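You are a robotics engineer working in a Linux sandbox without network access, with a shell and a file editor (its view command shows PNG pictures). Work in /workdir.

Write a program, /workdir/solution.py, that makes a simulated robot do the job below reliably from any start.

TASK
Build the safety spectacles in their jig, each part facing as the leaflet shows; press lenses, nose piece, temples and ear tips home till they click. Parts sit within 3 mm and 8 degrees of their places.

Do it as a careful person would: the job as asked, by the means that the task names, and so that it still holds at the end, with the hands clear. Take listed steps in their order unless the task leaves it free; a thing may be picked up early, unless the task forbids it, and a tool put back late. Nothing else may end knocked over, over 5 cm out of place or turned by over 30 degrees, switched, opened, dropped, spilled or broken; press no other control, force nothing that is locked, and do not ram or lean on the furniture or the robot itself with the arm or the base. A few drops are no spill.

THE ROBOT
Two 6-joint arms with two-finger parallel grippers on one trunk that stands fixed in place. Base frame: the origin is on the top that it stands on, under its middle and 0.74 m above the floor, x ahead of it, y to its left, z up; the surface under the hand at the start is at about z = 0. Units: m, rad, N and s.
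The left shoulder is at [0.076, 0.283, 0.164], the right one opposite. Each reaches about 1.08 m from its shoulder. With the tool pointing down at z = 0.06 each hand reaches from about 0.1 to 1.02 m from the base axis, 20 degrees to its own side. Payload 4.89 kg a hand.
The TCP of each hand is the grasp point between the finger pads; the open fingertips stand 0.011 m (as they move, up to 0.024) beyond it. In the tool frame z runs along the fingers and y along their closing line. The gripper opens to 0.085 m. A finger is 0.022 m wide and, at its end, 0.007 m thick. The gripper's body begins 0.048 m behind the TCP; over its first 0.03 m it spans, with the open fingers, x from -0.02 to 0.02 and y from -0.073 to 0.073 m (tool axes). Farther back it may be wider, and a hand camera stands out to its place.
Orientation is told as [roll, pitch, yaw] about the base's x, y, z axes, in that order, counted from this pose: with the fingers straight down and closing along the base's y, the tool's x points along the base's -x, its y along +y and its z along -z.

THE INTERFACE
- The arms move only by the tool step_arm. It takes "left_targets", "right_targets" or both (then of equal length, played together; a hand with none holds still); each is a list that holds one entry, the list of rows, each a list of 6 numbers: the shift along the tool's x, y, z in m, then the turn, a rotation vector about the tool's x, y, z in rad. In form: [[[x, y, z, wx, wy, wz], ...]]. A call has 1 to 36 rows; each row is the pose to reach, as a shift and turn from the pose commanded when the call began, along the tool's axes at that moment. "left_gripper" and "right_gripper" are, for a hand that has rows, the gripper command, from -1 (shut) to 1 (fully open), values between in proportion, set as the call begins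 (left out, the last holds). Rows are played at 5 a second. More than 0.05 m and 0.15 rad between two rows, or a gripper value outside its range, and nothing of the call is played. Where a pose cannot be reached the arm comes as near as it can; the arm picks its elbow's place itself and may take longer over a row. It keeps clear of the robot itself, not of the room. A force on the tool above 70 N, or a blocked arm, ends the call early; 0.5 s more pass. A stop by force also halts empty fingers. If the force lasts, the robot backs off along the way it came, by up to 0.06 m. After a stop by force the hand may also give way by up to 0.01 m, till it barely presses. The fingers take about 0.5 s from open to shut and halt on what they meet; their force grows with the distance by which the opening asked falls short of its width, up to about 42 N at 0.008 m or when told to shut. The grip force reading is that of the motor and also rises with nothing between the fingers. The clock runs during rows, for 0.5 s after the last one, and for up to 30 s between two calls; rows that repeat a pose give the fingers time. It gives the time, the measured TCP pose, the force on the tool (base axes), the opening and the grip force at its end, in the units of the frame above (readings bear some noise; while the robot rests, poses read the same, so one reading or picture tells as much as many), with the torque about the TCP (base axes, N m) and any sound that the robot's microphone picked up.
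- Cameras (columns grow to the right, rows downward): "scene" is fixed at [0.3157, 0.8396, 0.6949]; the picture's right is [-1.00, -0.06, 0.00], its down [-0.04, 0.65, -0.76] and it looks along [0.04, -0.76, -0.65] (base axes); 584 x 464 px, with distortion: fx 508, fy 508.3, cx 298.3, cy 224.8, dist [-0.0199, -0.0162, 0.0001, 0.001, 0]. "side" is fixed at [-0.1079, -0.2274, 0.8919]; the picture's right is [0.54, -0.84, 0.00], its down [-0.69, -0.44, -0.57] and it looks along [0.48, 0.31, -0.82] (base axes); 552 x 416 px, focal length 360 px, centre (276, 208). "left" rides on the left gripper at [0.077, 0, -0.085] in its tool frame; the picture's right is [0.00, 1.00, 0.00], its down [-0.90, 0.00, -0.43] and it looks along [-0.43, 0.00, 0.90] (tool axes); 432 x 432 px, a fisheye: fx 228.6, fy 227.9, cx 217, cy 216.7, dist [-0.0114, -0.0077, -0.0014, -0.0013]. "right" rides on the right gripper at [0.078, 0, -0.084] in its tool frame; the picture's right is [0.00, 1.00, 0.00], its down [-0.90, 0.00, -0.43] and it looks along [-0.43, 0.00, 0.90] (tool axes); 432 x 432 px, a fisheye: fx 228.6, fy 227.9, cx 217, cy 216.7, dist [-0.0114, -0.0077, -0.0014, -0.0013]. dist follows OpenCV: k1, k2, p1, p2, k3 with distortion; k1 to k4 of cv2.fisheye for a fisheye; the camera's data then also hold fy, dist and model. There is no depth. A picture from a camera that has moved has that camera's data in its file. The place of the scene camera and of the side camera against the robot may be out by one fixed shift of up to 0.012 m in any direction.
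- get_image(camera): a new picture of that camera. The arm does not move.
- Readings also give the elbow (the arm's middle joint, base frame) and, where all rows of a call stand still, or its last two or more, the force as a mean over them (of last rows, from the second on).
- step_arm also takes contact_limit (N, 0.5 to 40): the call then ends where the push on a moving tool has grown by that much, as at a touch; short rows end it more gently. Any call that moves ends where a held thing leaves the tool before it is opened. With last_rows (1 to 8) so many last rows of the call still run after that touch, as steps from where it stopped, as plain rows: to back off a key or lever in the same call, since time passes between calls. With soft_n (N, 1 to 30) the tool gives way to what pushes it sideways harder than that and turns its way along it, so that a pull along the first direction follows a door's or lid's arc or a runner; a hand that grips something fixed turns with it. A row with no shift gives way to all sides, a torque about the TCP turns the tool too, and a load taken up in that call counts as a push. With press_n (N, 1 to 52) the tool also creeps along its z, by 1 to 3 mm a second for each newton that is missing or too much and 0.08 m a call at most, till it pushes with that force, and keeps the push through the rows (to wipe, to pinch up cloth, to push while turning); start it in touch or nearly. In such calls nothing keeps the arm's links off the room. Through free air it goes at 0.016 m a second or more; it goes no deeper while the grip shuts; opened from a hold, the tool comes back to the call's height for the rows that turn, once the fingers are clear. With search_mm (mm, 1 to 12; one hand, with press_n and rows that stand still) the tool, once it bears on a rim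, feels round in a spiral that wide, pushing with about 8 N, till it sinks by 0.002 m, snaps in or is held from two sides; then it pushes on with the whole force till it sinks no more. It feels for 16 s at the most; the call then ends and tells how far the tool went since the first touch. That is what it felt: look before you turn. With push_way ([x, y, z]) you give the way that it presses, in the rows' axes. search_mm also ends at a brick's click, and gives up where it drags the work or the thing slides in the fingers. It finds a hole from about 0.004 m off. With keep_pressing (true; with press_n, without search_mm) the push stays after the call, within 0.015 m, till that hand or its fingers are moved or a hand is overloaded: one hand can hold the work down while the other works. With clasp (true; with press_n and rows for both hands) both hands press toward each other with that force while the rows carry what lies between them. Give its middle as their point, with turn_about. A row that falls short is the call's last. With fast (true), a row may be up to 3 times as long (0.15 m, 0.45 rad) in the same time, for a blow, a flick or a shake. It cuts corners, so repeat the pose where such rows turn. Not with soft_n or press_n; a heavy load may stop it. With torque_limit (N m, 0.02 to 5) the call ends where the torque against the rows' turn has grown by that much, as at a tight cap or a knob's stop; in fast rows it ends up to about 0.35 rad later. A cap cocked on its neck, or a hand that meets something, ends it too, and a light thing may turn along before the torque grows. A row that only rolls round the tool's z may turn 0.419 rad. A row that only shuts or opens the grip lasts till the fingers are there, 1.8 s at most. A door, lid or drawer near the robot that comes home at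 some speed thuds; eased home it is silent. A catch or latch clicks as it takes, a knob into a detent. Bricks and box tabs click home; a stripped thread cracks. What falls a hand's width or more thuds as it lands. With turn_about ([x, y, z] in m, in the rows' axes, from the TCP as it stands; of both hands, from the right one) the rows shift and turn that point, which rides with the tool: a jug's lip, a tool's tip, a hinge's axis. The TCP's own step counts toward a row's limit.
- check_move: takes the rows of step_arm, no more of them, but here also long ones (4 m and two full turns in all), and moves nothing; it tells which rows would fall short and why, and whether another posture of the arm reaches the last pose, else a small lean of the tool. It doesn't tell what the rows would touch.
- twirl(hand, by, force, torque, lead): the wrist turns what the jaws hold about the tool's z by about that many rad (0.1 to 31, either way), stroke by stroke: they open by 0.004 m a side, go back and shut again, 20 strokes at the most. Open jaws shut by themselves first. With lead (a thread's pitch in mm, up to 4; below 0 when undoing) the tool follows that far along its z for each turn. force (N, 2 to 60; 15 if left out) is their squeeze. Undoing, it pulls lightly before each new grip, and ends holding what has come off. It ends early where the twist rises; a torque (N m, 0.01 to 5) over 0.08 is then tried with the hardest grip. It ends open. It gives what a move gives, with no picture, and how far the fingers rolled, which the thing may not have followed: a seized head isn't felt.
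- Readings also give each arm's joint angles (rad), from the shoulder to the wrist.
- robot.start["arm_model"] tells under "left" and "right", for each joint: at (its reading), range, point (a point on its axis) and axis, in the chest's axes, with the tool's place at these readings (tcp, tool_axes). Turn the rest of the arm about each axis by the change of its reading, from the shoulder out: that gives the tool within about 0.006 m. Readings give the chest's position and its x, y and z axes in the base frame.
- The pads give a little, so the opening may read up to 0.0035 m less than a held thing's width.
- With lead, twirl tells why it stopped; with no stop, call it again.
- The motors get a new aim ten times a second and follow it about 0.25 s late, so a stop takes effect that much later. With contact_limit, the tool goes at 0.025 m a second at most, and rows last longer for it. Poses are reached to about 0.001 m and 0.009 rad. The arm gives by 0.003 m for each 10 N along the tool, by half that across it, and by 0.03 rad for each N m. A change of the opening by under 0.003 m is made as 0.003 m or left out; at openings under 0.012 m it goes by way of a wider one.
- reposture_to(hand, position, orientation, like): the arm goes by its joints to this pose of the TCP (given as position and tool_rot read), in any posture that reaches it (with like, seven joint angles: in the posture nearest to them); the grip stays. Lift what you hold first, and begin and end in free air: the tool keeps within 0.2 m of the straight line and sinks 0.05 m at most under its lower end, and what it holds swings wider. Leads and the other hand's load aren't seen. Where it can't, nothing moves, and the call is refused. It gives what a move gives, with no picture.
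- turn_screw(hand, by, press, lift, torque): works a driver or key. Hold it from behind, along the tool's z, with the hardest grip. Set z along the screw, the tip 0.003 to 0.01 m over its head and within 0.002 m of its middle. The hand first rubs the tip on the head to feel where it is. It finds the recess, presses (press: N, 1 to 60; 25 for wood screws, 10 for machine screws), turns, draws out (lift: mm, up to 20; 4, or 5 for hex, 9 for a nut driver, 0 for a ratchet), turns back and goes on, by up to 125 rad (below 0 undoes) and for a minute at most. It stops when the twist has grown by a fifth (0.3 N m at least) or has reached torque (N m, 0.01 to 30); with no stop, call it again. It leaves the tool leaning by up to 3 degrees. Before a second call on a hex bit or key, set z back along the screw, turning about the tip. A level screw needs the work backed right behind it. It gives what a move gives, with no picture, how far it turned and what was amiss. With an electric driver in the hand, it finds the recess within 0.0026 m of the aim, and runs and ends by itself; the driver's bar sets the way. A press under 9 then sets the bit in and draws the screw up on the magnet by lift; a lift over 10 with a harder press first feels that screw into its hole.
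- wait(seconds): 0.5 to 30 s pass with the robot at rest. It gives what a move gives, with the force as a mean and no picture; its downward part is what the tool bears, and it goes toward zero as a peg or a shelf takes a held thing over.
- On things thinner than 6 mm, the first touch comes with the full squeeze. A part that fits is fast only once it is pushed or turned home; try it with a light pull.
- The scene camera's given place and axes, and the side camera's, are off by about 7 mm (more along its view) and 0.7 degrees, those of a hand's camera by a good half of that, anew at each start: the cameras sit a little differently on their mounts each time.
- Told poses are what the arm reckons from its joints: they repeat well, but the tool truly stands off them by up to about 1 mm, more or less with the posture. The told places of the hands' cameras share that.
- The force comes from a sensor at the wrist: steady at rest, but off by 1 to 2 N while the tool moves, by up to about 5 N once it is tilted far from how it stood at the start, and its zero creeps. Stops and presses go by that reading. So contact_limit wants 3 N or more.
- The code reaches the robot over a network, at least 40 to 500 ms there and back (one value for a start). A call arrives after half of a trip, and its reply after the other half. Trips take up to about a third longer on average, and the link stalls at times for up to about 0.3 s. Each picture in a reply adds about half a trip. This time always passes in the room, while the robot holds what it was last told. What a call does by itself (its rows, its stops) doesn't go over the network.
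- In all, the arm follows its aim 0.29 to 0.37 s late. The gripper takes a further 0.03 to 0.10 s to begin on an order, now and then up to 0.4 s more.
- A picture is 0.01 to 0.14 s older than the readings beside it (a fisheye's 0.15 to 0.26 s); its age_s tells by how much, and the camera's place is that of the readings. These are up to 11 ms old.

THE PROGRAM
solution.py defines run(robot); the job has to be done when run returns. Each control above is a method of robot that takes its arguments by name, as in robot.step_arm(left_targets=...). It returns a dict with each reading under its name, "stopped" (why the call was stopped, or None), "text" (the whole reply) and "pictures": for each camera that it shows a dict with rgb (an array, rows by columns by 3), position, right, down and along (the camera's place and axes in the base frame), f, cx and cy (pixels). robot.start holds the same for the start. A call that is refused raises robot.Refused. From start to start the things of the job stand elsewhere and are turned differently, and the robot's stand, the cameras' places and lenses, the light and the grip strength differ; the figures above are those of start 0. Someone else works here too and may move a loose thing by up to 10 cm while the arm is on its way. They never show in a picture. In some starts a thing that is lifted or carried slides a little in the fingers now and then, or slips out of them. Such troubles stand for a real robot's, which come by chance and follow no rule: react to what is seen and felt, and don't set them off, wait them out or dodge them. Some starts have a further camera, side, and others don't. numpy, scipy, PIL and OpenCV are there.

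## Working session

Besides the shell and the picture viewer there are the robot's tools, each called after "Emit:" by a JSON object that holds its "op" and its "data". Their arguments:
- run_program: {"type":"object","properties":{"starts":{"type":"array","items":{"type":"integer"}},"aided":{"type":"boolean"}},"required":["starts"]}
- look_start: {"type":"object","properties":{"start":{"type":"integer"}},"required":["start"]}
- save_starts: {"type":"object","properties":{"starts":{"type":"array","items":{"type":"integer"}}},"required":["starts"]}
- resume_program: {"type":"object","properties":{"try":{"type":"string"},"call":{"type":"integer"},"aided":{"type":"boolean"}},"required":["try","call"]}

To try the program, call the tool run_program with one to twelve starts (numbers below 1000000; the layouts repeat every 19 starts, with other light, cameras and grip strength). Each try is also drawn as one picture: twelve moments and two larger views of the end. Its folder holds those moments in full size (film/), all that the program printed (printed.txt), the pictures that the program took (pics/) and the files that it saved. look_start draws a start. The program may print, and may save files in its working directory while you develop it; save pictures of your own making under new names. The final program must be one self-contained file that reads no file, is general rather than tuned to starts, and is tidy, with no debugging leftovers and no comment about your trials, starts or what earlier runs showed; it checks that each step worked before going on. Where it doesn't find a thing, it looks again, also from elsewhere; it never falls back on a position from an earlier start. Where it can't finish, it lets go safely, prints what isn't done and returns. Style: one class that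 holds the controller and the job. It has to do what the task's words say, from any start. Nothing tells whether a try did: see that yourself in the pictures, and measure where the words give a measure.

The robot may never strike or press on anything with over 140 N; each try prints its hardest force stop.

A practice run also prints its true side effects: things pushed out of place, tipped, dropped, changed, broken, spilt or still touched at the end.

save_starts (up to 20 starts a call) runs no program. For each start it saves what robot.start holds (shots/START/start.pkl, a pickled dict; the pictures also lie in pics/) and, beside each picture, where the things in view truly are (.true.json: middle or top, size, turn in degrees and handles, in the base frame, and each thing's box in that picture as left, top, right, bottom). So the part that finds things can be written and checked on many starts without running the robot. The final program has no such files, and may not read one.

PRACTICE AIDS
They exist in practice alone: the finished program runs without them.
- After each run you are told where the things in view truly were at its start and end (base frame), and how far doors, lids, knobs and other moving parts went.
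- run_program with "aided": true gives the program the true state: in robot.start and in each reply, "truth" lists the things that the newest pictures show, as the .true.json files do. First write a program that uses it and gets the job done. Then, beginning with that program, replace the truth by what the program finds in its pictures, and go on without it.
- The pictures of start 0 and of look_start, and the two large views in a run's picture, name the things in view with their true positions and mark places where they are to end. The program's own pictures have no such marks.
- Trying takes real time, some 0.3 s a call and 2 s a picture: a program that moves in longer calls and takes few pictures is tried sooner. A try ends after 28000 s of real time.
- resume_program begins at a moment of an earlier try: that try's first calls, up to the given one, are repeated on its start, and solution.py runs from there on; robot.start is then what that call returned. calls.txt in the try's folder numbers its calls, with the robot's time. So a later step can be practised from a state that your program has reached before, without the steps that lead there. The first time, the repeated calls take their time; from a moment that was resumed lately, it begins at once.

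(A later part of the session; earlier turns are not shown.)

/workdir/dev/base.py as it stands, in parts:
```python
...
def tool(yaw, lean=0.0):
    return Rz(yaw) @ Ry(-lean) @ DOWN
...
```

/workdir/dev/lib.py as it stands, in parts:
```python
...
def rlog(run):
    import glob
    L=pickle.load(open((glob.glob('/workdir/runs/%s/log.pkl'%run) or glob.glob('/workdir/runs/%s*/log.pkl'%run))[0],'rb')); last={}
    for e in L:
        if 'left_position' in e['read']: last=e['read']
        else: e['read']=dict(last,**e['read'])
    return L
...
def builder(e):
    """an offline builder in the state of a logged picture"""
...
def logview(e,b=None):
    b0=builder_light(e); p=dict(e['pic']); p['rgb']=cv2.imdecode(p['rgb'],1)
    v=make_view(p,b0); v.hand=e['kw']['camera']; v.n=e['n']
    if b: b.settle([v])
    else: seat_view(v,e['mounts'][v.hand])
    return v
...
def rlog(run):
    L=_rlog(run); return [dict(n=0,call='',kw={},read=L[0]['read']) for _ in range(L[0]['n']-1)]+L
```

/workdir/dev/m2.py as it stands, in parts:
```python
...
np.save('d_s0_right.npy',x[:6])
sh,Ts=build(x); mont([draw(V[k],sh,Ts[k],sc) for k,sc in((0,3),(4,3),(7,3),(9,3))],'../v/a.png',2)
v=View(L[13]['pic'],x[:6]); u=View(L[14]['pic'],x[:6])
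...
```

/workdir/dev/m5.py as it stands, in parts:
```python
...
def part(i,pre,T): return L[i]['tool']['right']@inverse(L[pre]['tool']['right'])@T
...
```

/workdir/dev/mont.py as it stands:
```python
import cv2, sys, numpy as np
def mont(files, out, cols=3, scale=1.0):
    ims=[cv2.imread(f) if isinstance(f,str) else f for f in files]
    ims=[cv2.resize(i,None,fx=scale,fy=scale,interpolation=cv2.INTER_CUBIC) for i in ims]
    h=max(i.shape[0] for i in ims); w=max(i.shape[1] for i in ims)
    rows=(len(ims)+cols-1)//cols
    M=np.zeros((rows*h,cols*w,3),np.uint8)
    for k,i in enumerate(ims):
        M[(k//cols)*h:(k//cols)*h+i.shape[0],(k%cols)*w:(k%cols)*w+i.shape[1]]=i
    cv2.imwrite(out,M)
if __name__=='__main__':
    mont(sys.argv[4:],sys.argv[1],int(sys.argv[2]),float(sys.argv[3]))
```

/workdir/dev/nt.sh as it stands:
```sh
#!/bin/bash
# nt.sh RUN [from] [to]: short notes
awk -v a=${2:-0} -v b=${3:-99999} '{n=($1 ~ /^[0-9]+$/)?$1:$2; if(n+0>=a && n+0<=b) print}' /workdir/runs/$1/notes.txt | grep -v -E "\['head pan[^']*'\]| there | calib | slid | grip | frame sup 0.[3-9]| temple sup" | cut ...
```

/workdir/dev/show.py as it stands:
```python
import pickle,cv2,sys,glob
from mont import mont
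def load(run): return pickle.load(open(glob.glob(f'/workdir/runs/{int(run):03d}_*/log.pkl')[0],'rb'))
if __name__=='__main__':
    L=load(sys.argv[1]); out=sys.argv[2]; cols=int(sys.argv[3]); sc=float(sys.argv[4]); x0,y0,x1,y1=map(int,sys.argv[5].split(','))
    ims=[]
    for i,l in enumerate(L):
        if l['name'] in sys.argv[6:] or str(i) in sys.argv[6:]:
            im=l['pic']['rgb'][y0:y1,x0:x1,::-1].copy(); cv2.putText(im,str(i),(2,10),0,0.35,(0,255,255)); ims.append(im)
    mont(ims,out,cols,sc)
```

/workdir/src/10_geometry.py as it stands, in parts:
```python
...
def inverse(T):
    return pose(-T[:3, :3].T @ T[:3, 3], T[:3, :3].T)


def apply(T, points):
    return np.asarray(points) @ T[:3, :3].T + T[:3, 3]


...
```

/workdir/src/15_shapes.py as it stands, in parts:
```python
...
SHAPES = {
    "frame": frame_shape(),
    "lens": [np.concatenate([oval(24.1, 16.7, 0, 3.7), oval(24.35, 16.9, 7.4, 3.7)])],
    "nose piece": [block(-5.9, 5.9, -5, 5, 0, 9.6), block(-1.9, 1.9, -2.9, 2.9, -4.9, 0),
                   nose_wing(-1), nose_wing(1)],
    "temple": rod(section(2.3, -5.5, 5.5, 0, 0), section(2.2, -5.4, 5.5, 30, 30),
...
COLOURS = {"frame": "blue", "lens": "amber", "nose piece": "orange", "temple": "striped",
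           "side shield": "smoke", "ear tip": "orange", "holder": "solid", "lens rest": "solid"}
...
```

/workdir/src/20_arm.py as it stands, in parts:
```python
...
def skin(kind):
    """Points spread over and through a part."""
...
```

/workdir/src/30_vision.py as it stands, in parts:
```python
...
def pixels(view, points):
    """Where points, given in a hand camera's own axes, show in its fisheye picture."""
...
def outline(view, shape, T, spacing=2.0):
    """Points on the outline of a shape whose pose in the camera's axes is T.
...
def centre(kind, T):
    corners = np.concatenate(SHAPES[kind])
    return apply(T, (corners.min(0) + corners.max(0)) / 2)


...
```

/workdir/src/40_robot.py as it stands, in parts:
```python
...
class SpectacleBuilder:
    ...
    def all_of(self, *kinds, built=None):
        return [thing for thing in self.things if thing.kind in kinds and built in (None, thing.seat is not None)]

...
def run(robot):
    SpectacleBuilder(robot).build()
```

Emit:
{"op": "run_program", "data": {"starts": [20,22,4,5,6,7,8,9,11,12,14,15], "aided": true}}

```text
start 20: the program ran to its end; ended at 1263 s after 629 calls; force stops 0; side effects: none; picture: runs/026_start20/film.png
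truly, at the start (base frame, m): side shield middle [0.187, -0.292, 0.017], turned 57.0 degrees; side shield middle [0.398, -0.237, 0.029], turned 99.0 degrees; nose piece middle [0.196, 0.229, 0.006], turned 166.0 degrees; safety lens middle [0.425, 0.196, 0.025], turned -98.0 degrees; safety frame temple middle [0.368, -0.196, 0.066], turned -88.0 degrees; ear tip middle [0.367, -0.316, 0.034], turned -88.0 degrees; safety lens middle [0.412, 0.107, 0.025], turned -98.0 degrees; safety frame temple middle [0.44, -0.193, 0.066], turned -88.0 degrees; ear tip middle [0.439, -0.313, 0.034], turned -88.0 degrees; leaflet middle [0.633, -0.019, 0.133], turned -89.0 degrees; sealed poly bag box middle [0.68, -0.57, 0.035], turned -93.0 degrees; lens rest middle [0.389, 0.156, 0.011], turned -98.0 degrees; temple holder middle [0.404, -0.255, 0.015], turned -88.0 degrees; safety frame front middle [0.3, -0.05, 0.03], turned -90.0 degrees
truly, at the end (base frame, m): side shield middle [0.298, 0.017, 0.051], turned -91.0 degrees; side shield middle [0.297, -0.116, 0.051], turned -88.0 degrees; nose piece middle [0.301, -0.05, 0.035], turned -90.0 degrees; safety lens middle [0.3, -0.016, 0.031], turned -91.0 degrees; safety frame temple middle [0.308, -0.116, 0.088], turned -90.0 degrees; ear tip middle [0.305, -0.116, 0.157], turned -90.0 degrees; safety lens middle [0.3, -0.082, 0.031], turned -91.0 degrees; safety frame temple middle [0.309, 0.017, 0.088], turned -91.0 degrees; ear tip middle [0.306, 0.017, 0.157], turned -90.0 degrees; sealed screw box middle [0.67, 0.474, 0.105], turned -86.0 degrees; sealed screw box middle [0.67, 0.48, 0.035], turned -93.0 degrees; temple holder middle [0.403, -0.253, 0.015], turned -87.0 degrees
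truly, parts that move: safety frame bench lamp switch turns from 0 (shut) to 20 (open) degrees: 20 at the start, 20 to 20 on the way, 20 at the end
temple: the frame is not where it was
temple: the temple does not go in
the spectacles are built
END built 9 calls 629 sim 1263 real 1393 cpu 136 moved235 moved331 moved494 moved541

start 22: the program ran to its end; ended at 1218 s after 713 calls; force stops 0; side effects: none; picture: runs/026_start22/film.png
truly, at the start (base frame, m): side shield middle [0.228, -0.349, 0.017], turned -124.0 degrees; side shield middle [0.396, -0.042, 0.017], turned -8.0 degrees; nose piece middle [0.196, 0.031, 0.006], turned 82.0 degrees; safety lens middle [0.224, 0.247, 0.025], turned -74.0 degrees; safety frame temple middle [0.346, -0.159, 0.066], turned -88.0 degrees; ear tip middle [0.345, -0.28, 0.034], turned -88.0 degrees; safety lens middle [0.249, 0.161, 0.025], turned -74.0 degrees; safety frame temple middle [0.418, -0.157, 0.066], turned -88.0 degrees; ear tip middle [0.416, -0.277, 0.034], turned -88.0 degrees; leaflet middle [0.619, 0.064, 0.133], turned -93.0 degrees; sealed poly bag box middle [0.68, -0.52, 0.035], turned -93.0 degrees; temple holder middle [0.382, -0.218, 0.015], turned -88.0 degrees; safety frame front middle [0.3, 0.0, 0.03], turned -90.0 degrees
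truly, at the end (base frame, m): side shield middle [0.298, -0.067, 0.051], turned -90.0 degrees; side shield middle [0.298, 0.066, 0.051], turned -89.0 degrees; nose piece middle [0.301, 0.0, 0.035], turned -89.0 degrees; safety lens middle [0.3, 0.033, 0.031], turned -90.0 degrees; safety frame temple middle [0.309, -0.067, 0.088], turned -91.0 degrees; ear tip middle [0.305, -0.067, 0.157], turned -89.0 degrees; safety lens middle [0.3, -0.033, 0.031], turned -90.0 degrees; safety frame temple middle [0.31, 0.066, 0.088], turned 90.0 degrees; ear tip middle [0.301, 0.066, 0.157], turned -89.0 degrees; sealed screw box middle [0.67, 0.524, 0.105], turned -86.0 degrees; steel test ball middle [0.366, 0.384, 0.012], turned -118.0 degrees; odds tin middle [0.366, 0.384, 0.009], turned -118.0 degrees
truly, parts that move: safety frame bench lamp switch turns from 0 (shut) to 20 (open) degrees: 20 at the start, 20 to 20 on the way, 20 at the end
temple: the grip on the temple missed
temple: the temple is not where it was seen
temple: the temple did not come along freely
temple: the temple has moved
the spectacles are built
END built 9 calls 713 sim 1218 real 1429 cpu 170 moved345 moved345 moved345 moved347 moved347 moved347

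start 4: the program ran to its end; ended at 1260 s after 562 calls; force stops 0; side effects: none; picture: runs/026_start4/film.png
truly, at the start (base frame, m): side shield middle [0.174, 0.228, 0.005], turned 139.0 degrees; side shield middle [0.266, -0.138, 0.017], turned 1.0 degrees; nose piece middle [0.42, 0.379, 0.006], turned 163.0 degrees; safety lens middle [0.259, 0.379, 0.025], turned -94.0 degrees; safety frame temple middle [0.131, -0.114, 0.066], turned -67.0 degrees; ear tip middle [0.173, -0.227, 0.034], turned -67.0 degrees; safety lens middle [0.252, 0.289, 0.025], turned -94.0 degrees; safety frame temple middle [0.197, -0.086, 0.066], turned -67.0 degrees; ear tip middle [0.239, -0.199, 0.034], turned -67.0 degrees; leaflet middle [0.532, 0.065, 0.133], turned -96.0 degrees; sealed screw box middle [0.57, 0.624, 0.105], turned -86.0 degrees; safety frame bench lamp switch middle [0.637, 0.753, 0.341], turned to 20.0 degrees (shut 0.0, open 20.0); sealed screw box middle [0.57, 0.63, 0.035], turned -93.0 degrees; safety frame front middle [0.2, 0.1, 0.03], turned -90.0 degrees; steel test ball middle [0.194, 0.492, 0.012], turned -75.0 degrees; lens rest middle [0.226, 0.336, 0.011], turned -94.0 degrees
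truly, at the end (base frame, m): side shield middle [0.135, 0.215, 0.004], turned 156.0 degrees; side shield middle [0.266, -0.138, 0.017], turned 1.0 degrees; nose piece middle [0.201, 0.1, 0.035], turned -90.0 degrees; safety lens middle [0.2, 0.133, 0.031], turned -89.0 degrees; safety frame temple middle [0.208, 0.167, 0.088], turned -89.0 degrees; ear tip middle [0.172, -0.227, 0.034], turned -67.0 degrees; safety lens middle [0.201, 0.067, 0.031], turned -89.0 degrees; safety frame temple middle [0.21, 0.034, 0.088], turned -90.0 degrees; ear tip middle [0.239, -0.199, 0.034], turned -67.0 degrees; safety frame bench lamp switch middle [0.637, 0.753, 0.341], turned to 20.0 degrees (shut 0.0, open 20.0); sealed screw box middle [0.57, 0.624, 0.105], turned -86.0 degrees; sealed poly bag box middle [0.58, -0.42, 0.035], turned -93.0 degrees
truly, parts that move: safety frame bench lamp switch turns from 0 (shut) to 20 (open) degrees: 20 at the start, 20 to 20 on the way, 20 at the end
side shield: the grip on the side shield missed
side shield: no clear way for the right hand
side shield: no clear way for the right hand
side shield: no clear way for the right hand
side shield: the grip on the side shield missed
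not done: side shield, side shield, ear tip, ear tip
END built 5 calls 562 sim 1259 real 1429 cpu 244 moved340 moved430 moved431 moved554

start 5: the program ran to its end; ended at 1786 s after 817 calls; force stops 2, the hardest at 70 N; side effects: none; picture: runs/026_start5/film.png
truly, at the start (base frame, m): side shield middle [0.103, 0.067, 0.017], turned -160.0 degrees; side shield middle [0.272, 0.107, 0.005], turned 146.0 degrees; nose piece middle [0.316, 0.162, 0.006], turned -111.0 degrees; safety lens middle [0.235, 0.313, 0.025], turned -106.0 degrees; safety frame temple middle [0.142, -0.194, 0.066], turned -59.0 degrees; ear tip middle [0.197, -0.301, 0.034], turned -59.0 degrees; safety lens middle [0.21, 0.226, 0.025], turned -106.0 degrees; safety frame temple middle [0.204, -0.158, 0.066], turned -59.0 degrees; ear tip middle [0.259, -0.264, 0.034], turned -59.0 degrees; sealed screw box middle [0.57, 0.574, 0.105], turned -86.0 degrees; sealed screw box middle [0.57, 0.58, 0.035], turned -93.0 degrees; leaflet middle [0.501, -0.025, 0.133], turned -93.0 degrees; sealed poly bag box middle [0.58, -0.47, 0.035], turned -93.0 degrees
truly, at the end (base frame, m): side shield middle [0.103, 0.067, 0.017], turned -160.0 degrees; side shield middle [0.288, 0.125, 0.004], turned 53.0 degrees; nose piece middle [0.201, 0.05, 0.035], turned -90.0 degrees; safety lens middle [0.2, 0.017, 0.031], turned -90.0 degrees; safety frame temple middle [0.209, 0.117, 0.088], turned -90.0 degrees; ear tip middle [0.197, -0.302, 0.034], turned -59.0 degrees; safety lens middle [0.2, 0.083, 0.031], turned -90.0 degrees; safety frame temple middle [0.21, -0.016, 0.088], turned -90.0 degrees; ear tip middle [0.259, -0.265, 0.034], turned -59.0 degrees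; safety frame bench lamp switch middle [0.637, 0.703, 0.341], turned to 20.0 degrees (shut 0.0, open 20.0); sealed screw box middle [0.57, 0.574, 0.105], turned -86.0 degrees; sealed poly bag box middle [0.58, -0.47, 0.035], turned -93.0 degrees; sealed screw box middle [0.57, 0.58, 0.035], turned -93.0 degrees
truly, parts that move: safety frame bench lamp switch turns from 0 (shut) to 20 (open) degrees: 20 at the start, 20 to 20 on the way, 20 at the end
side shield: the grip on the side shield missed
side shield: the grip on the side shield missed
side shield: no grip takes the side shield to its seat
side shield: the grip on the side shield missed
side shield: the grip on the side shield missed
not done: side shield, side shield, ear tip, ear tip
END built 5 calls 817 sim 1785 real 1871 cpu 297 moved324 moved399 moved439 moved617 moved618 moved718

start 6: the program ran to its end; ended at 1298 s after 608 calls; force stops 0; side effects: none; picture: runs/026_start6/film.png
truly, at the start (base frame, m): side shield middle [0.346, 0.04, 0.025], turned 167.0 degrees; side shield middle [0.462, -0.197, 0.004], turned 125.0 degrees; nose piece middle [0.45, 0.1, 0.006], turned -51.0 degrees; safety lens middle [0.266, 0.306, 0.025], turned -86.0 degrees; safety frame temple middle [0.299, -0.173, 0.066], turned -57.0 degrees; ear tip middle [0.359, -0.277, 0.034], turned -57.0 degrees; safety lens middle [0.272, 0.216, 0.025], turned -86.0 degrees; safety frame temple middle [0.359, -0.134, 0.066], turned -57.0 degrees; ear tip middle [0.419, -0.238, 0.034], turned -57.0 degrees; sealed poly bag box middle [0.68, -0.47, 0.035], turned -93.0 degrees; sealed screw box middle [0.67, 0.574, 0.105], turned -86.0 degrees; leaflet middle [0.595, 0.024, 0.133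], turned -87.0 degrees; sealed screw box middle [0.67, 0.58, 0.035], turned -93.0 degrees; temple holder middle [0.359, -0.205, 0.015], turned -57.0 degrees; steel test ball middle [0.275, 0.406, 0.012], turned -128.0 degrees; odds tin middle [0.275, 0.406, 0.009], turned -128.0 degrees
truly, at the end (base frame, m): side shield middle [0.297, 0.117, 0.051], turned -91.0 degrees; side shield middle [0.298, -0.016, 0.051], turned -91.0 degrees; nose piece middle [0.301, 0.05, 0.035], turned -90.0 degrees; safety lens middle [0.3, 0.083, 0.031], turned -90.0 degrees; safety frame temple middle [0.309, -0.016, 0.088], turned -90.0 degrees; ear tip middle [0.305, -0.016, 0.157], turned -89.0 degrees; safety lens middle [0.3, 0.017, 0.031], turned -90.0 degrees; safety frame temple middle [0.309, 0.117, 0.088], turned -90.0 degrees; ear tip middle [0.305, 0.117, 0.157], turned -89.0 degrees; sealed screw box middle [0.67, 0.574, 0.105], turned -86.0 degrees; sealed poly bag box middle [0.68, -0.47, 0.035], turned -93.0 degrees
truly, parts that move: safety frame bench lamp switch turns from 0 (shut) to 20 (open) degrees: 20 at the start, 20 to 20 on the way, 20 at the end
the spectacles are built
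END built 9 calls 608 sim 1297 real 1446 cpu 176 slid223 moved342 moved393 moved394 moved443 moved527

start 7: the program ran to its end; ended at 813 s after 428 calls; force stops 0; side effects: none; picture: runs/026_start7/film.png
truly, at the start (base frame, m): side shield middle [0.414, -0.177, 0.017], turned 6.0 degrees; side shield middle [0.401, 0.03, 0.017], turned 31.0 degrees; nose piece middle [0.175, 0.252, 0.011], turned 147.0 degrees; safety lens middle [0.299, 0.359, 0.025], turned -109.0 degrees; safety frame temple middle [0.274, -0.082, 0.066], turned -104.0 degrees; ear tip middle [0.239, -0.197, 0.034], turned -104.0 degrees; safety lens middle [0.27, 0.274, 0.025], turned -109.0 degrees; safety frame temple middle [0.344, -0.099, 0.066], turned -104.0 degrees; ear tip middle [0.308, -0.214, 0.034], turned -104.0 degrees; leaflet middle [0.555, 0.092, 0.133], turned -89.0 degrees; steel test ball middle [0.404, 0.345, 0.012], turned -78.0 degrees; odds tin middle [0.404, 0.345, 0.009], turned -78.0 degrees; sealed screw box middle [0.67, 0.624, 0.105], turned -86.0 degrees; temple holder middle [0.291, -0.148, 0.015], turned -104.0 degrees; sealed poly bag box middle [0.68, -0.42, 0.035], turned -93.0 degrees; safety frame front middle [0.3, 0.1, 0.03], turned -90.0 degrees
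truly, at the end (base frame, m): side shield middle [0.414, -0.177, 0.017], turned 6.0 degrees; side shield middle [0.401, 0.03, 0.017], turned 31.0 degrees; nose piece middle [0.301, 0.1, 0.035], turned -89.0 degrees; safety lens middle [0.301, 0.133, 0.031], turned -90.0 degrees; safety frame temple middle [0.274, -0.082, 0.066], turned -104.0 degrees; ear tip middle [0.239, -0.197, 0.034], turned -104.0 degrees; safety lens middle [0.301, 0.067, 0.031], turned -90.0 degrees; safety frame temple middle [0.344, -0.099, 0.066], turned -104.0 degrees; ear tip middle [0.308, -0.214, 0.034], turned -104.0 degrees; steel test ball middle [0.404, 0.345, 0.012], turned -78.0 degrees; odds tin middle [0.404, 0.345, 0.009], turned -78.0 degrees; sealed screw box middle [0.67, 0.624, 0.105], turned -86.0 degrees; sealed poly bag box middle [0.68, -0.42, 0.035], turned -93.0 degrees
temple: the temple has moved
temple: the temple has moved
temple: the temple has moved
temple: the temple has moved
temple: the temple has moved
not done: temple, temple, side shield, side shield, ear tip, ear tip
END built 3 calls 428 sim 813 real 983 cpu 123 slid88

start 8: the program ran to its end; ended at 860 s after 480 calls; force stops 0; side effects: none; picture: runs/026_start8/film.png
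truly, at the start (base frame, m): side shield middle [0.314, -0.061, 0.017], turned 134.0 degrees; side shield middle [0.193, 0.095, 0.022], turned 51.0 degrees; nose piece middle [0.14, -0.02, 0.006], turned 20.0 degrees; safety lens middle [0.334, 0.314, 0.025], turned -82.0 degrees; safety frame temple middle [0.125, -0.148, 0.066], turned -90.0 degrees; ear tip middle [0.118, -0.268, 0.034], turned -90.0 degrees; safety lens middle [0.346, 0.225, 0.025], turned -82.0 degrees; safety frame temple middle [0.197, -0.148, 0.066], turned -90.0 degrees; ear tip middle [0.19, -0.268, 0.034], turned -90.0 degrees; leaflet middle [0.524, 0.09, 0.133], turned -90.0 degrees; sealed poly bag box middle [0.63, -0.47, 0.035], turned -93.0 degrees; lens rest middle [0.311, 0.266, 0.011], turned -82.0 degrees; safety frame front middle [0.25, 0.05, 0.03], turned -90.0 degrees
truly, at the end (base frame, m): side shield middle [0.248, -0.016, 0.051], turned -90.0 degrees; side shield middle [0.248, 0.116, 0.051], turned -89.0 degrees; nose piece middle [0.251, 0.05, 0.035], turned -90.0 degrees; safety lens middle [0.25, 0.083, 0.031], turned -89.0 degrees; safety frame temple middle [0.259, 0.116, 0.088], turned -90.0 degrees; ear tip middle [0.255, 0.116, 0.157], turned -90.0 degrees; safety lens middle [0.25, 0.017, 0.031], turned -90.0 degrees; safety frame temple middle [0.259, -0.017, 0.088], turned -90.0 degrees; ear tip middle [0.256, -0.017, 0.157], turned -90.0 degrees; sealed screw box middle [0.62, 0.574, 0.105], turned -86.0 degrees; sealed poly bag box middle [0.63, -0.47, 0.035], turned -93.0 degrees; sealed screw box middle [0.62, 0.58, 0.035], turned -93.0 degrees
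truly, parts that move: safety frame bench lamp switch turns from 0 (shut) to 20 (open) degrees: 20 at the start, 20 to 20 on the way, 20 at the end
the spectacles are built
END built 9 calls 480 sim 860 real 1104 cpu 130 slid129 moved341 moved392

start 9: the program ran to its end; ended at 1696 s after 938 calls; force stops 1, the hardest at 70 N; side effects: none; picture: runs/026_start9/film.png
truly, at the start (base frame, m): side shield middle [0.383, 0.103, 0.017], turned 71.0 degrees; side shield middle [0.216, -0.307, 0.029], turned 111.0 degrees; nose piece middle [0.375, -0.101, 0.006], turned 78.0 degrees; safety lens middle [0.334, 0.267, 0.025], turned -86.0 degrees; safety frame temple middle [0.182, -0.225, 0.066], turned -52.0 degrees; ear tip middle [0.251, -0.323, 0.034], turned -52.0 degrees; safety lens middle [0.34, 0.177, 0.025], turned -86.0 degrees; safety frame temple middle [0.238, -0.181, 0.066], turned -52.0 degrees; ear tip middle [0.308, -0.279, 0.034], turned -52.0 degrees; leaflet middle [0.596, 0.0, 0.133], turned -88.0 degrees; sealed poly bag box middle [0.68, -0.52, 0.035], turned -93.0 degrees; safety frame front middle [0.3, 0.0, 0.03], turned -90.0 degrees; lens rest middle [0.307, 0.22, 0.011], turned -86.0 degrees
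truly, at the end (base frame, m): side shield middle [0.383, 0.103, 0.017], turned 71.0 degrees; side shield middle [0.217, -0.307, 0.029], turned 111.0 degrees; nose piece middle [0.301, 0.0, 0.035], turned -91.0 degrees; safety lens middle [0.3, 0.033, 0.031], turned -91.0 degrees; safety frame temple middle [0.31, 0.067, 0.088], turned -91.0 degrees; ear tip middle [0.251, -0.324, 0.034], turned -52.0 degrees; safety lens middle [0.299, -0.033, 0.031], turned -91.0 degrees; safety frame temple middle [0.2, -0.133, 0.002], turned 32.0 degrees; ear tip middle [0.308, -0.279, 0.034], turned -52.0 degrees; sealed screw box middle [0.67, 0.524, 0.105], turned -86.0 degrees; steel test ball middle [0.32, 0.39, 0.012], turned -76.0 degrees; odds tin middle [0.32, 0.39, 0.009], turned -76.0 degrees
truly, parts that move: safety frame bench lamp switch turns from 0 (shut) to 20 (open) degrees: 20 at the start, 20 to 20 on the way, 20 at the end
lens: the left camera does not see the frame clearly
temple: the temple does not go in
temple: no grip takes the temple to its seat
temple: no grip takes the temple to its seat
temple: no grip takes the temple to its seat
not done: temple, side shield, side shield, ear tip, ear tip
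END built 4 calls 938 sim 1696 real 1764 cpu 250 slid203 slid310 slid321 slid324 moved359 moved429

start 11: the program ran to its end; ended at 844 s after 475 calls; force stops 0; side effects: none; picture: runs/026_start11/film.png
truly, at the start (base frame, m): side shield middle [0.377, -0.208, 0.017], turned -96.0 degrees; side shield middle [0.163, -0.32, 0.017], turned -31.0 degrees; nose piece middle [0.145, 0.018, 0.006], turned -8.0 degrees; safety lens middle [0.239, 0.265, 0.025], turned -106.0 degrees; safety frame temple middle [0.237, -0.17, 0.066], turned -90.0 degrees; ear tip middle [0.231, -0.29, 0.034], turned -90.0 degrees; safety lens middle [0.215, 0.179, 0.025], turned -106.0 degrees; safety frame temple middle [0.309, -0.17, 0.066], turned -90.0 degrees; ear tip middle [0.303, -0.29, 0.034], turned -90.0 degrees; sealed poly bag box middle [0.63, -0.52, 0.035], turned -93.0 degrees; leaflet middle [0.53, 0.114, 0.133], turned -108.0 degrees; safety frame front middle [0.25, 0.0, 0.03], turned -90.0 degrees
truly, at the end (base frame, m): side shield middle [0.248, 0.066, 0.051], turned -90.0 degrees; side shield middle [0.248, -0.067, 0.051], turned -90.0 degrees; nose piece middle [0.251, 0.0, 0.035], turned -90.0 degrees; safety lens middle [0.25, 0.032, 0.031], turned -90.0 degrees; safety frame temple middle [0.26, -0.067, 0.088], turned -90.0 degrees; ear tip middle [0.256, -0.067, 0.157], turned -89.0 degrees; safety lens middle [0.25, -0.034, 0.031], turned -90.0 degrees; safety frame temple middle [0.259, 0.066, 0.088], turned -90.0 degrees; ear tip middle [0.255, 0.066, 0.157], turned -90.0 degrees; safety frame bench lamp switch middle [0.687, 0.653, 0.341], turned to 20.0 degrees (shut 0.0, open 20.0); sealed screw box middle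 [0.62, 0.524, 0.105], turned -86.0 degrees; sealed poly bag box middle [0.63, -0.52, 0.035], turned -93.0 degrees; sealed screw box middle [0.62, 0.53, 0.035], turned -93.0 degrees; leaflet middle [0.53, 0.114, 0.133], turned -108.0 degrees
truly, parts that move: safety frame bench lamp switch turns from 0 (shut) to 20 (open) degrees: 20 at the start, 20 to 20 on the way, 20 at the end
the spectacles are built
END built 9 calls 475 sim 843 real 1121 cpu 122 moved330

start 12: the program ran to its end; ended at 1221 s after 623 calls; force stops 1, the hardest at 70 N; side effects: none; picture: runs/026_start12/film.png
truly, at the start (base frame, m): side shield middle [0.26, -0.092, 0.025], turned -89.0 degrees; side shield middle [0.348, -0.179, 0.017], turned 129.0 degrees; nose piece middle [0.085, 0.027, 0.006], turned -96.0 degrees; safety lens middle [0.242, 0.27, 0.025], turned -101.0 degrees; safety frame temple middle [0.226, -0.167, 0.066], turned -96.0 degrees; ear tip middle [0.207, -0.285, 0.034], turned -96.0 degrees; safety lens middle [0.224, 0.182, 0.025], turned -101.0 degrees; safety frame temple middle [0.298, -0.175, 0.066], turned -96.0 degrees; ear tip middle [0.279, -0.293, 0.034], turned -96.0 degrees; sealed poly bag box middle [0.63, -0.52, 0.035], turned -93.0 degrees; leaflet middle [0.518, -0.088, 0.133], turned -90.0 degrees
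truly, at the end (base frame, m): side shield middle [0.249, -0.066, 0.051], turned -89.0 degrees; side shield middle [0.247, 0.067, 0.051], turned -89.0 degrees; nose piece middle [0.251, 0.0, 0.035], turned -89.0 degrees; safety lens middle [0.25, 0.033, 0.031], turned -89.0 degrees; safety frame temple middle [0.26, -0.066, 0.088], turned -89.0 degrees; ear tip middle [0.255, 0.066, 0.157], turned -85.0 degrees; safety lens middle [0.25, -0.033, 0.031], turned -90.0 degrees; safety frame temple middle [0.258, 0.067, 0.088], turned -90.0 degrees; ear tip middle [0.256, -0.066, 0.157], turned -89.0 degrees; sealed screw box middle [0.62, 0.524, 0.105], turned -86.0 degrees; steel test ball middle [0.362, 0.385, 0.012], turned -85.0 degrees; odds tin middle [0.362, 0.385, 0.009], turned -85.0 degrees; sealed screw box middle [0.62, 0.53, 0.035], turned -93.0 degrees; sealed poly bag box middle [0.63, -0.52, 0.035], turned -93.0 degrees
truly, parts that move: safety frame bench lamp switch turns from 0 (shut) to 20 (open) degrees: 20 at the start, 20 to 20 on the way, 20 at the end
temple: the temple did not come along freely
ear tip: the ear tip slipped out of the fingers
the spectacles are built
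END built 9 calls 623 sim 1221 real 1382 cpu 144 slid105 moved392 moved469 slid509

start 14: the program ran to its end; ended at 670 s after 414 calls; force stops 0; side effects: none; picture: runs/026_start14/film.png
truly, at the start (base frame, m): side shield middle [0.391, -0.069, 0.017], turned 180.0 degrees; side shield middle [0.384, 0.009, 0.017], turned 75.0 degrees; nose piece middle [0.386, 0.077, 0.006], turned -142.0 degrees; safety lens middle [0.27, 0.272, 0.025], turned -70.0 degrees; safety frame temple middle [0.224, -0.172, 0.066], turned -106.0 degrees; ear tip middle [0.184, -0.286, 0.034], turned -106.0 degrees; safety lens middle [0.301, 0.188, 0.025], turned -70.0 degrees; safety frame temple middle [0.293, -0.193, 0.066], turned -106.0 degrees; ear tip middle [0.254, -0.306, 0.034], turned -106.0 degrees; sealed poly bag box middle [0.68, -0.52, 0.035], turned -93.0 degrees; leaflet middle [0.6, -0.013, 0.133], turned -90.0 degrees; sealed screw box middle [0.67, 0.524, 0.105], turned -86.0 degrees; sealed screw box middle [0.67, 0.53, 0.035], turned -93.0 degrees
truly, at the end (base frame, m): side shield middle [0.391, -0.069, 0.017], turned 180.0 degrees; side shield middle [0.384, 0.009, 0.017], turned 75.0 degrees; nose piece middle [0.301, 0.0, 0.035], turned -90.0 degrees; safety lens middle [0.3, -0.033, 0.031], turned -90.0 degrees; safety frame temple middle [0.224, -0.172, 0.066], turned -106.0 degrees; ear tip middle [0.184, -0.286, 0.034], turned -106.0 degrees; safety lens middle [0.3, 0.033, 0.031], turned -89.0 degrees; safety frame temple middle [0.293, -0.193, 0.066], turned -106.0 degrees; ear tip middle [0.254, -0.306, 0.034], turned -106.0 degrees; sealed screw box middle [0.67, 0.524, 0.105], turned -86.0 degrees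; steel test ball middle [0.283, 0.412, 0.012], turned -54.0 degrees
truly, parts that move: safety frame bench lamp switch turns from 0 (shut) to 20 (open) degrees: 20 at the start, 20 to 20 on the way, 20 at the end
temple: the temple has moved
temple: the temple has moved
temple: the temple has moved
temple: the temple has moved
temple: the temple has moved
not done: temple, temple, side shield, side shield, ear tip, ear tip
END built 3 calls 414 sim 670 real 800 cpu 120 slid133

start 15: the program ran to its end; ended at 1130 s after 636 calls; force stops 0; side effects: none; picture: runs/026_start15/film.png
truly, at the start (base frame, m): side shield middle [0.45, -0.097, 0.017], turned -69.0 degrees; side shield middle [0.359, -0.003, 0.017], turned -162.0 degrees; nose piece middle [0.431, 0.096, 0.006], turned 29.0 degrees; safety lens middle [0.259, 0.267, 0.025], turned -67.0 degrees; safety frame temple middle [0.186, -0.173, 0.066], turned -116.0 degrees; ear tip middle [0.127, -0.277, 0.034], turned -116.0 degrees; safety lens middle [0.295, 0.184, 0.025], turned -67.0 degrees; safety frame temple middle [0.251, -0.205, 0.066], turned -116.0 degrees; ear tip middle [0.192, -0.309, 0.034], turned -116.0 degrees; leaflet middle [0.637, -0.02, 0.133], turned -91.0 degrees; sealed poly bag box middle [0.68, -0.52, 0.035], turned -93.0 degrees; safety frame front middle [0.3, 0.0, 0.03], turned -90.0 degrees; lens rest middle [0.249, 0.214, 0.011], turned -67.0 degrees; sealed screw box middle [0.67, 0.524, 0.105], turned -86.0 degrees; steel test ball middle [0.273, 0.373, 0.012], turned -73.0 degrees; odds tin middle [0.273, 0.373, 0.009], turned -73.0 degrees
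truly, at the end (base frame, m): side shield middle [0.297, -0.067, 0.051], turned -90.0 degrees; side shield middle [0.297, 0.067, 0.051], turned -93.0 degrees; nose piece middle [0.3, 0.0, 0.035], turned -90.0 degrees; safety lens middle [0.3, -0.034, 0.031], turned -90.0 degrees; safety frame temple middle [0.309, 0.066, 0.088], turned -90.0 degrees; ear tip middle [0.127, -0.278, 0.034], turned -115.0 degrees; safety lens middle [0.3, 0.032, 0.031], turned -90.0 degrees; safety frame temple middle [0.309, -0.067, 0.088], turned -90.0 degrees; ear tip middle [0.191, -0.311, 0.034], turned -117.0 degrees; sealed screw box middle [0.67, 0.524, 0.105], turned -86.0 degrees
ear tip: the fingers met something by the ear tip
ear tip: the fingers met something by the ear tip
ear tip: the fingers met something by the ear tip
ear tip: the fingers met something by the ear tip
ear tip: the fingers met something by the ear tip
not done: ear tip, ear tip
END built 7 calls 636 sim 1130 real 1215 cpu 150 moved313 moved379
```

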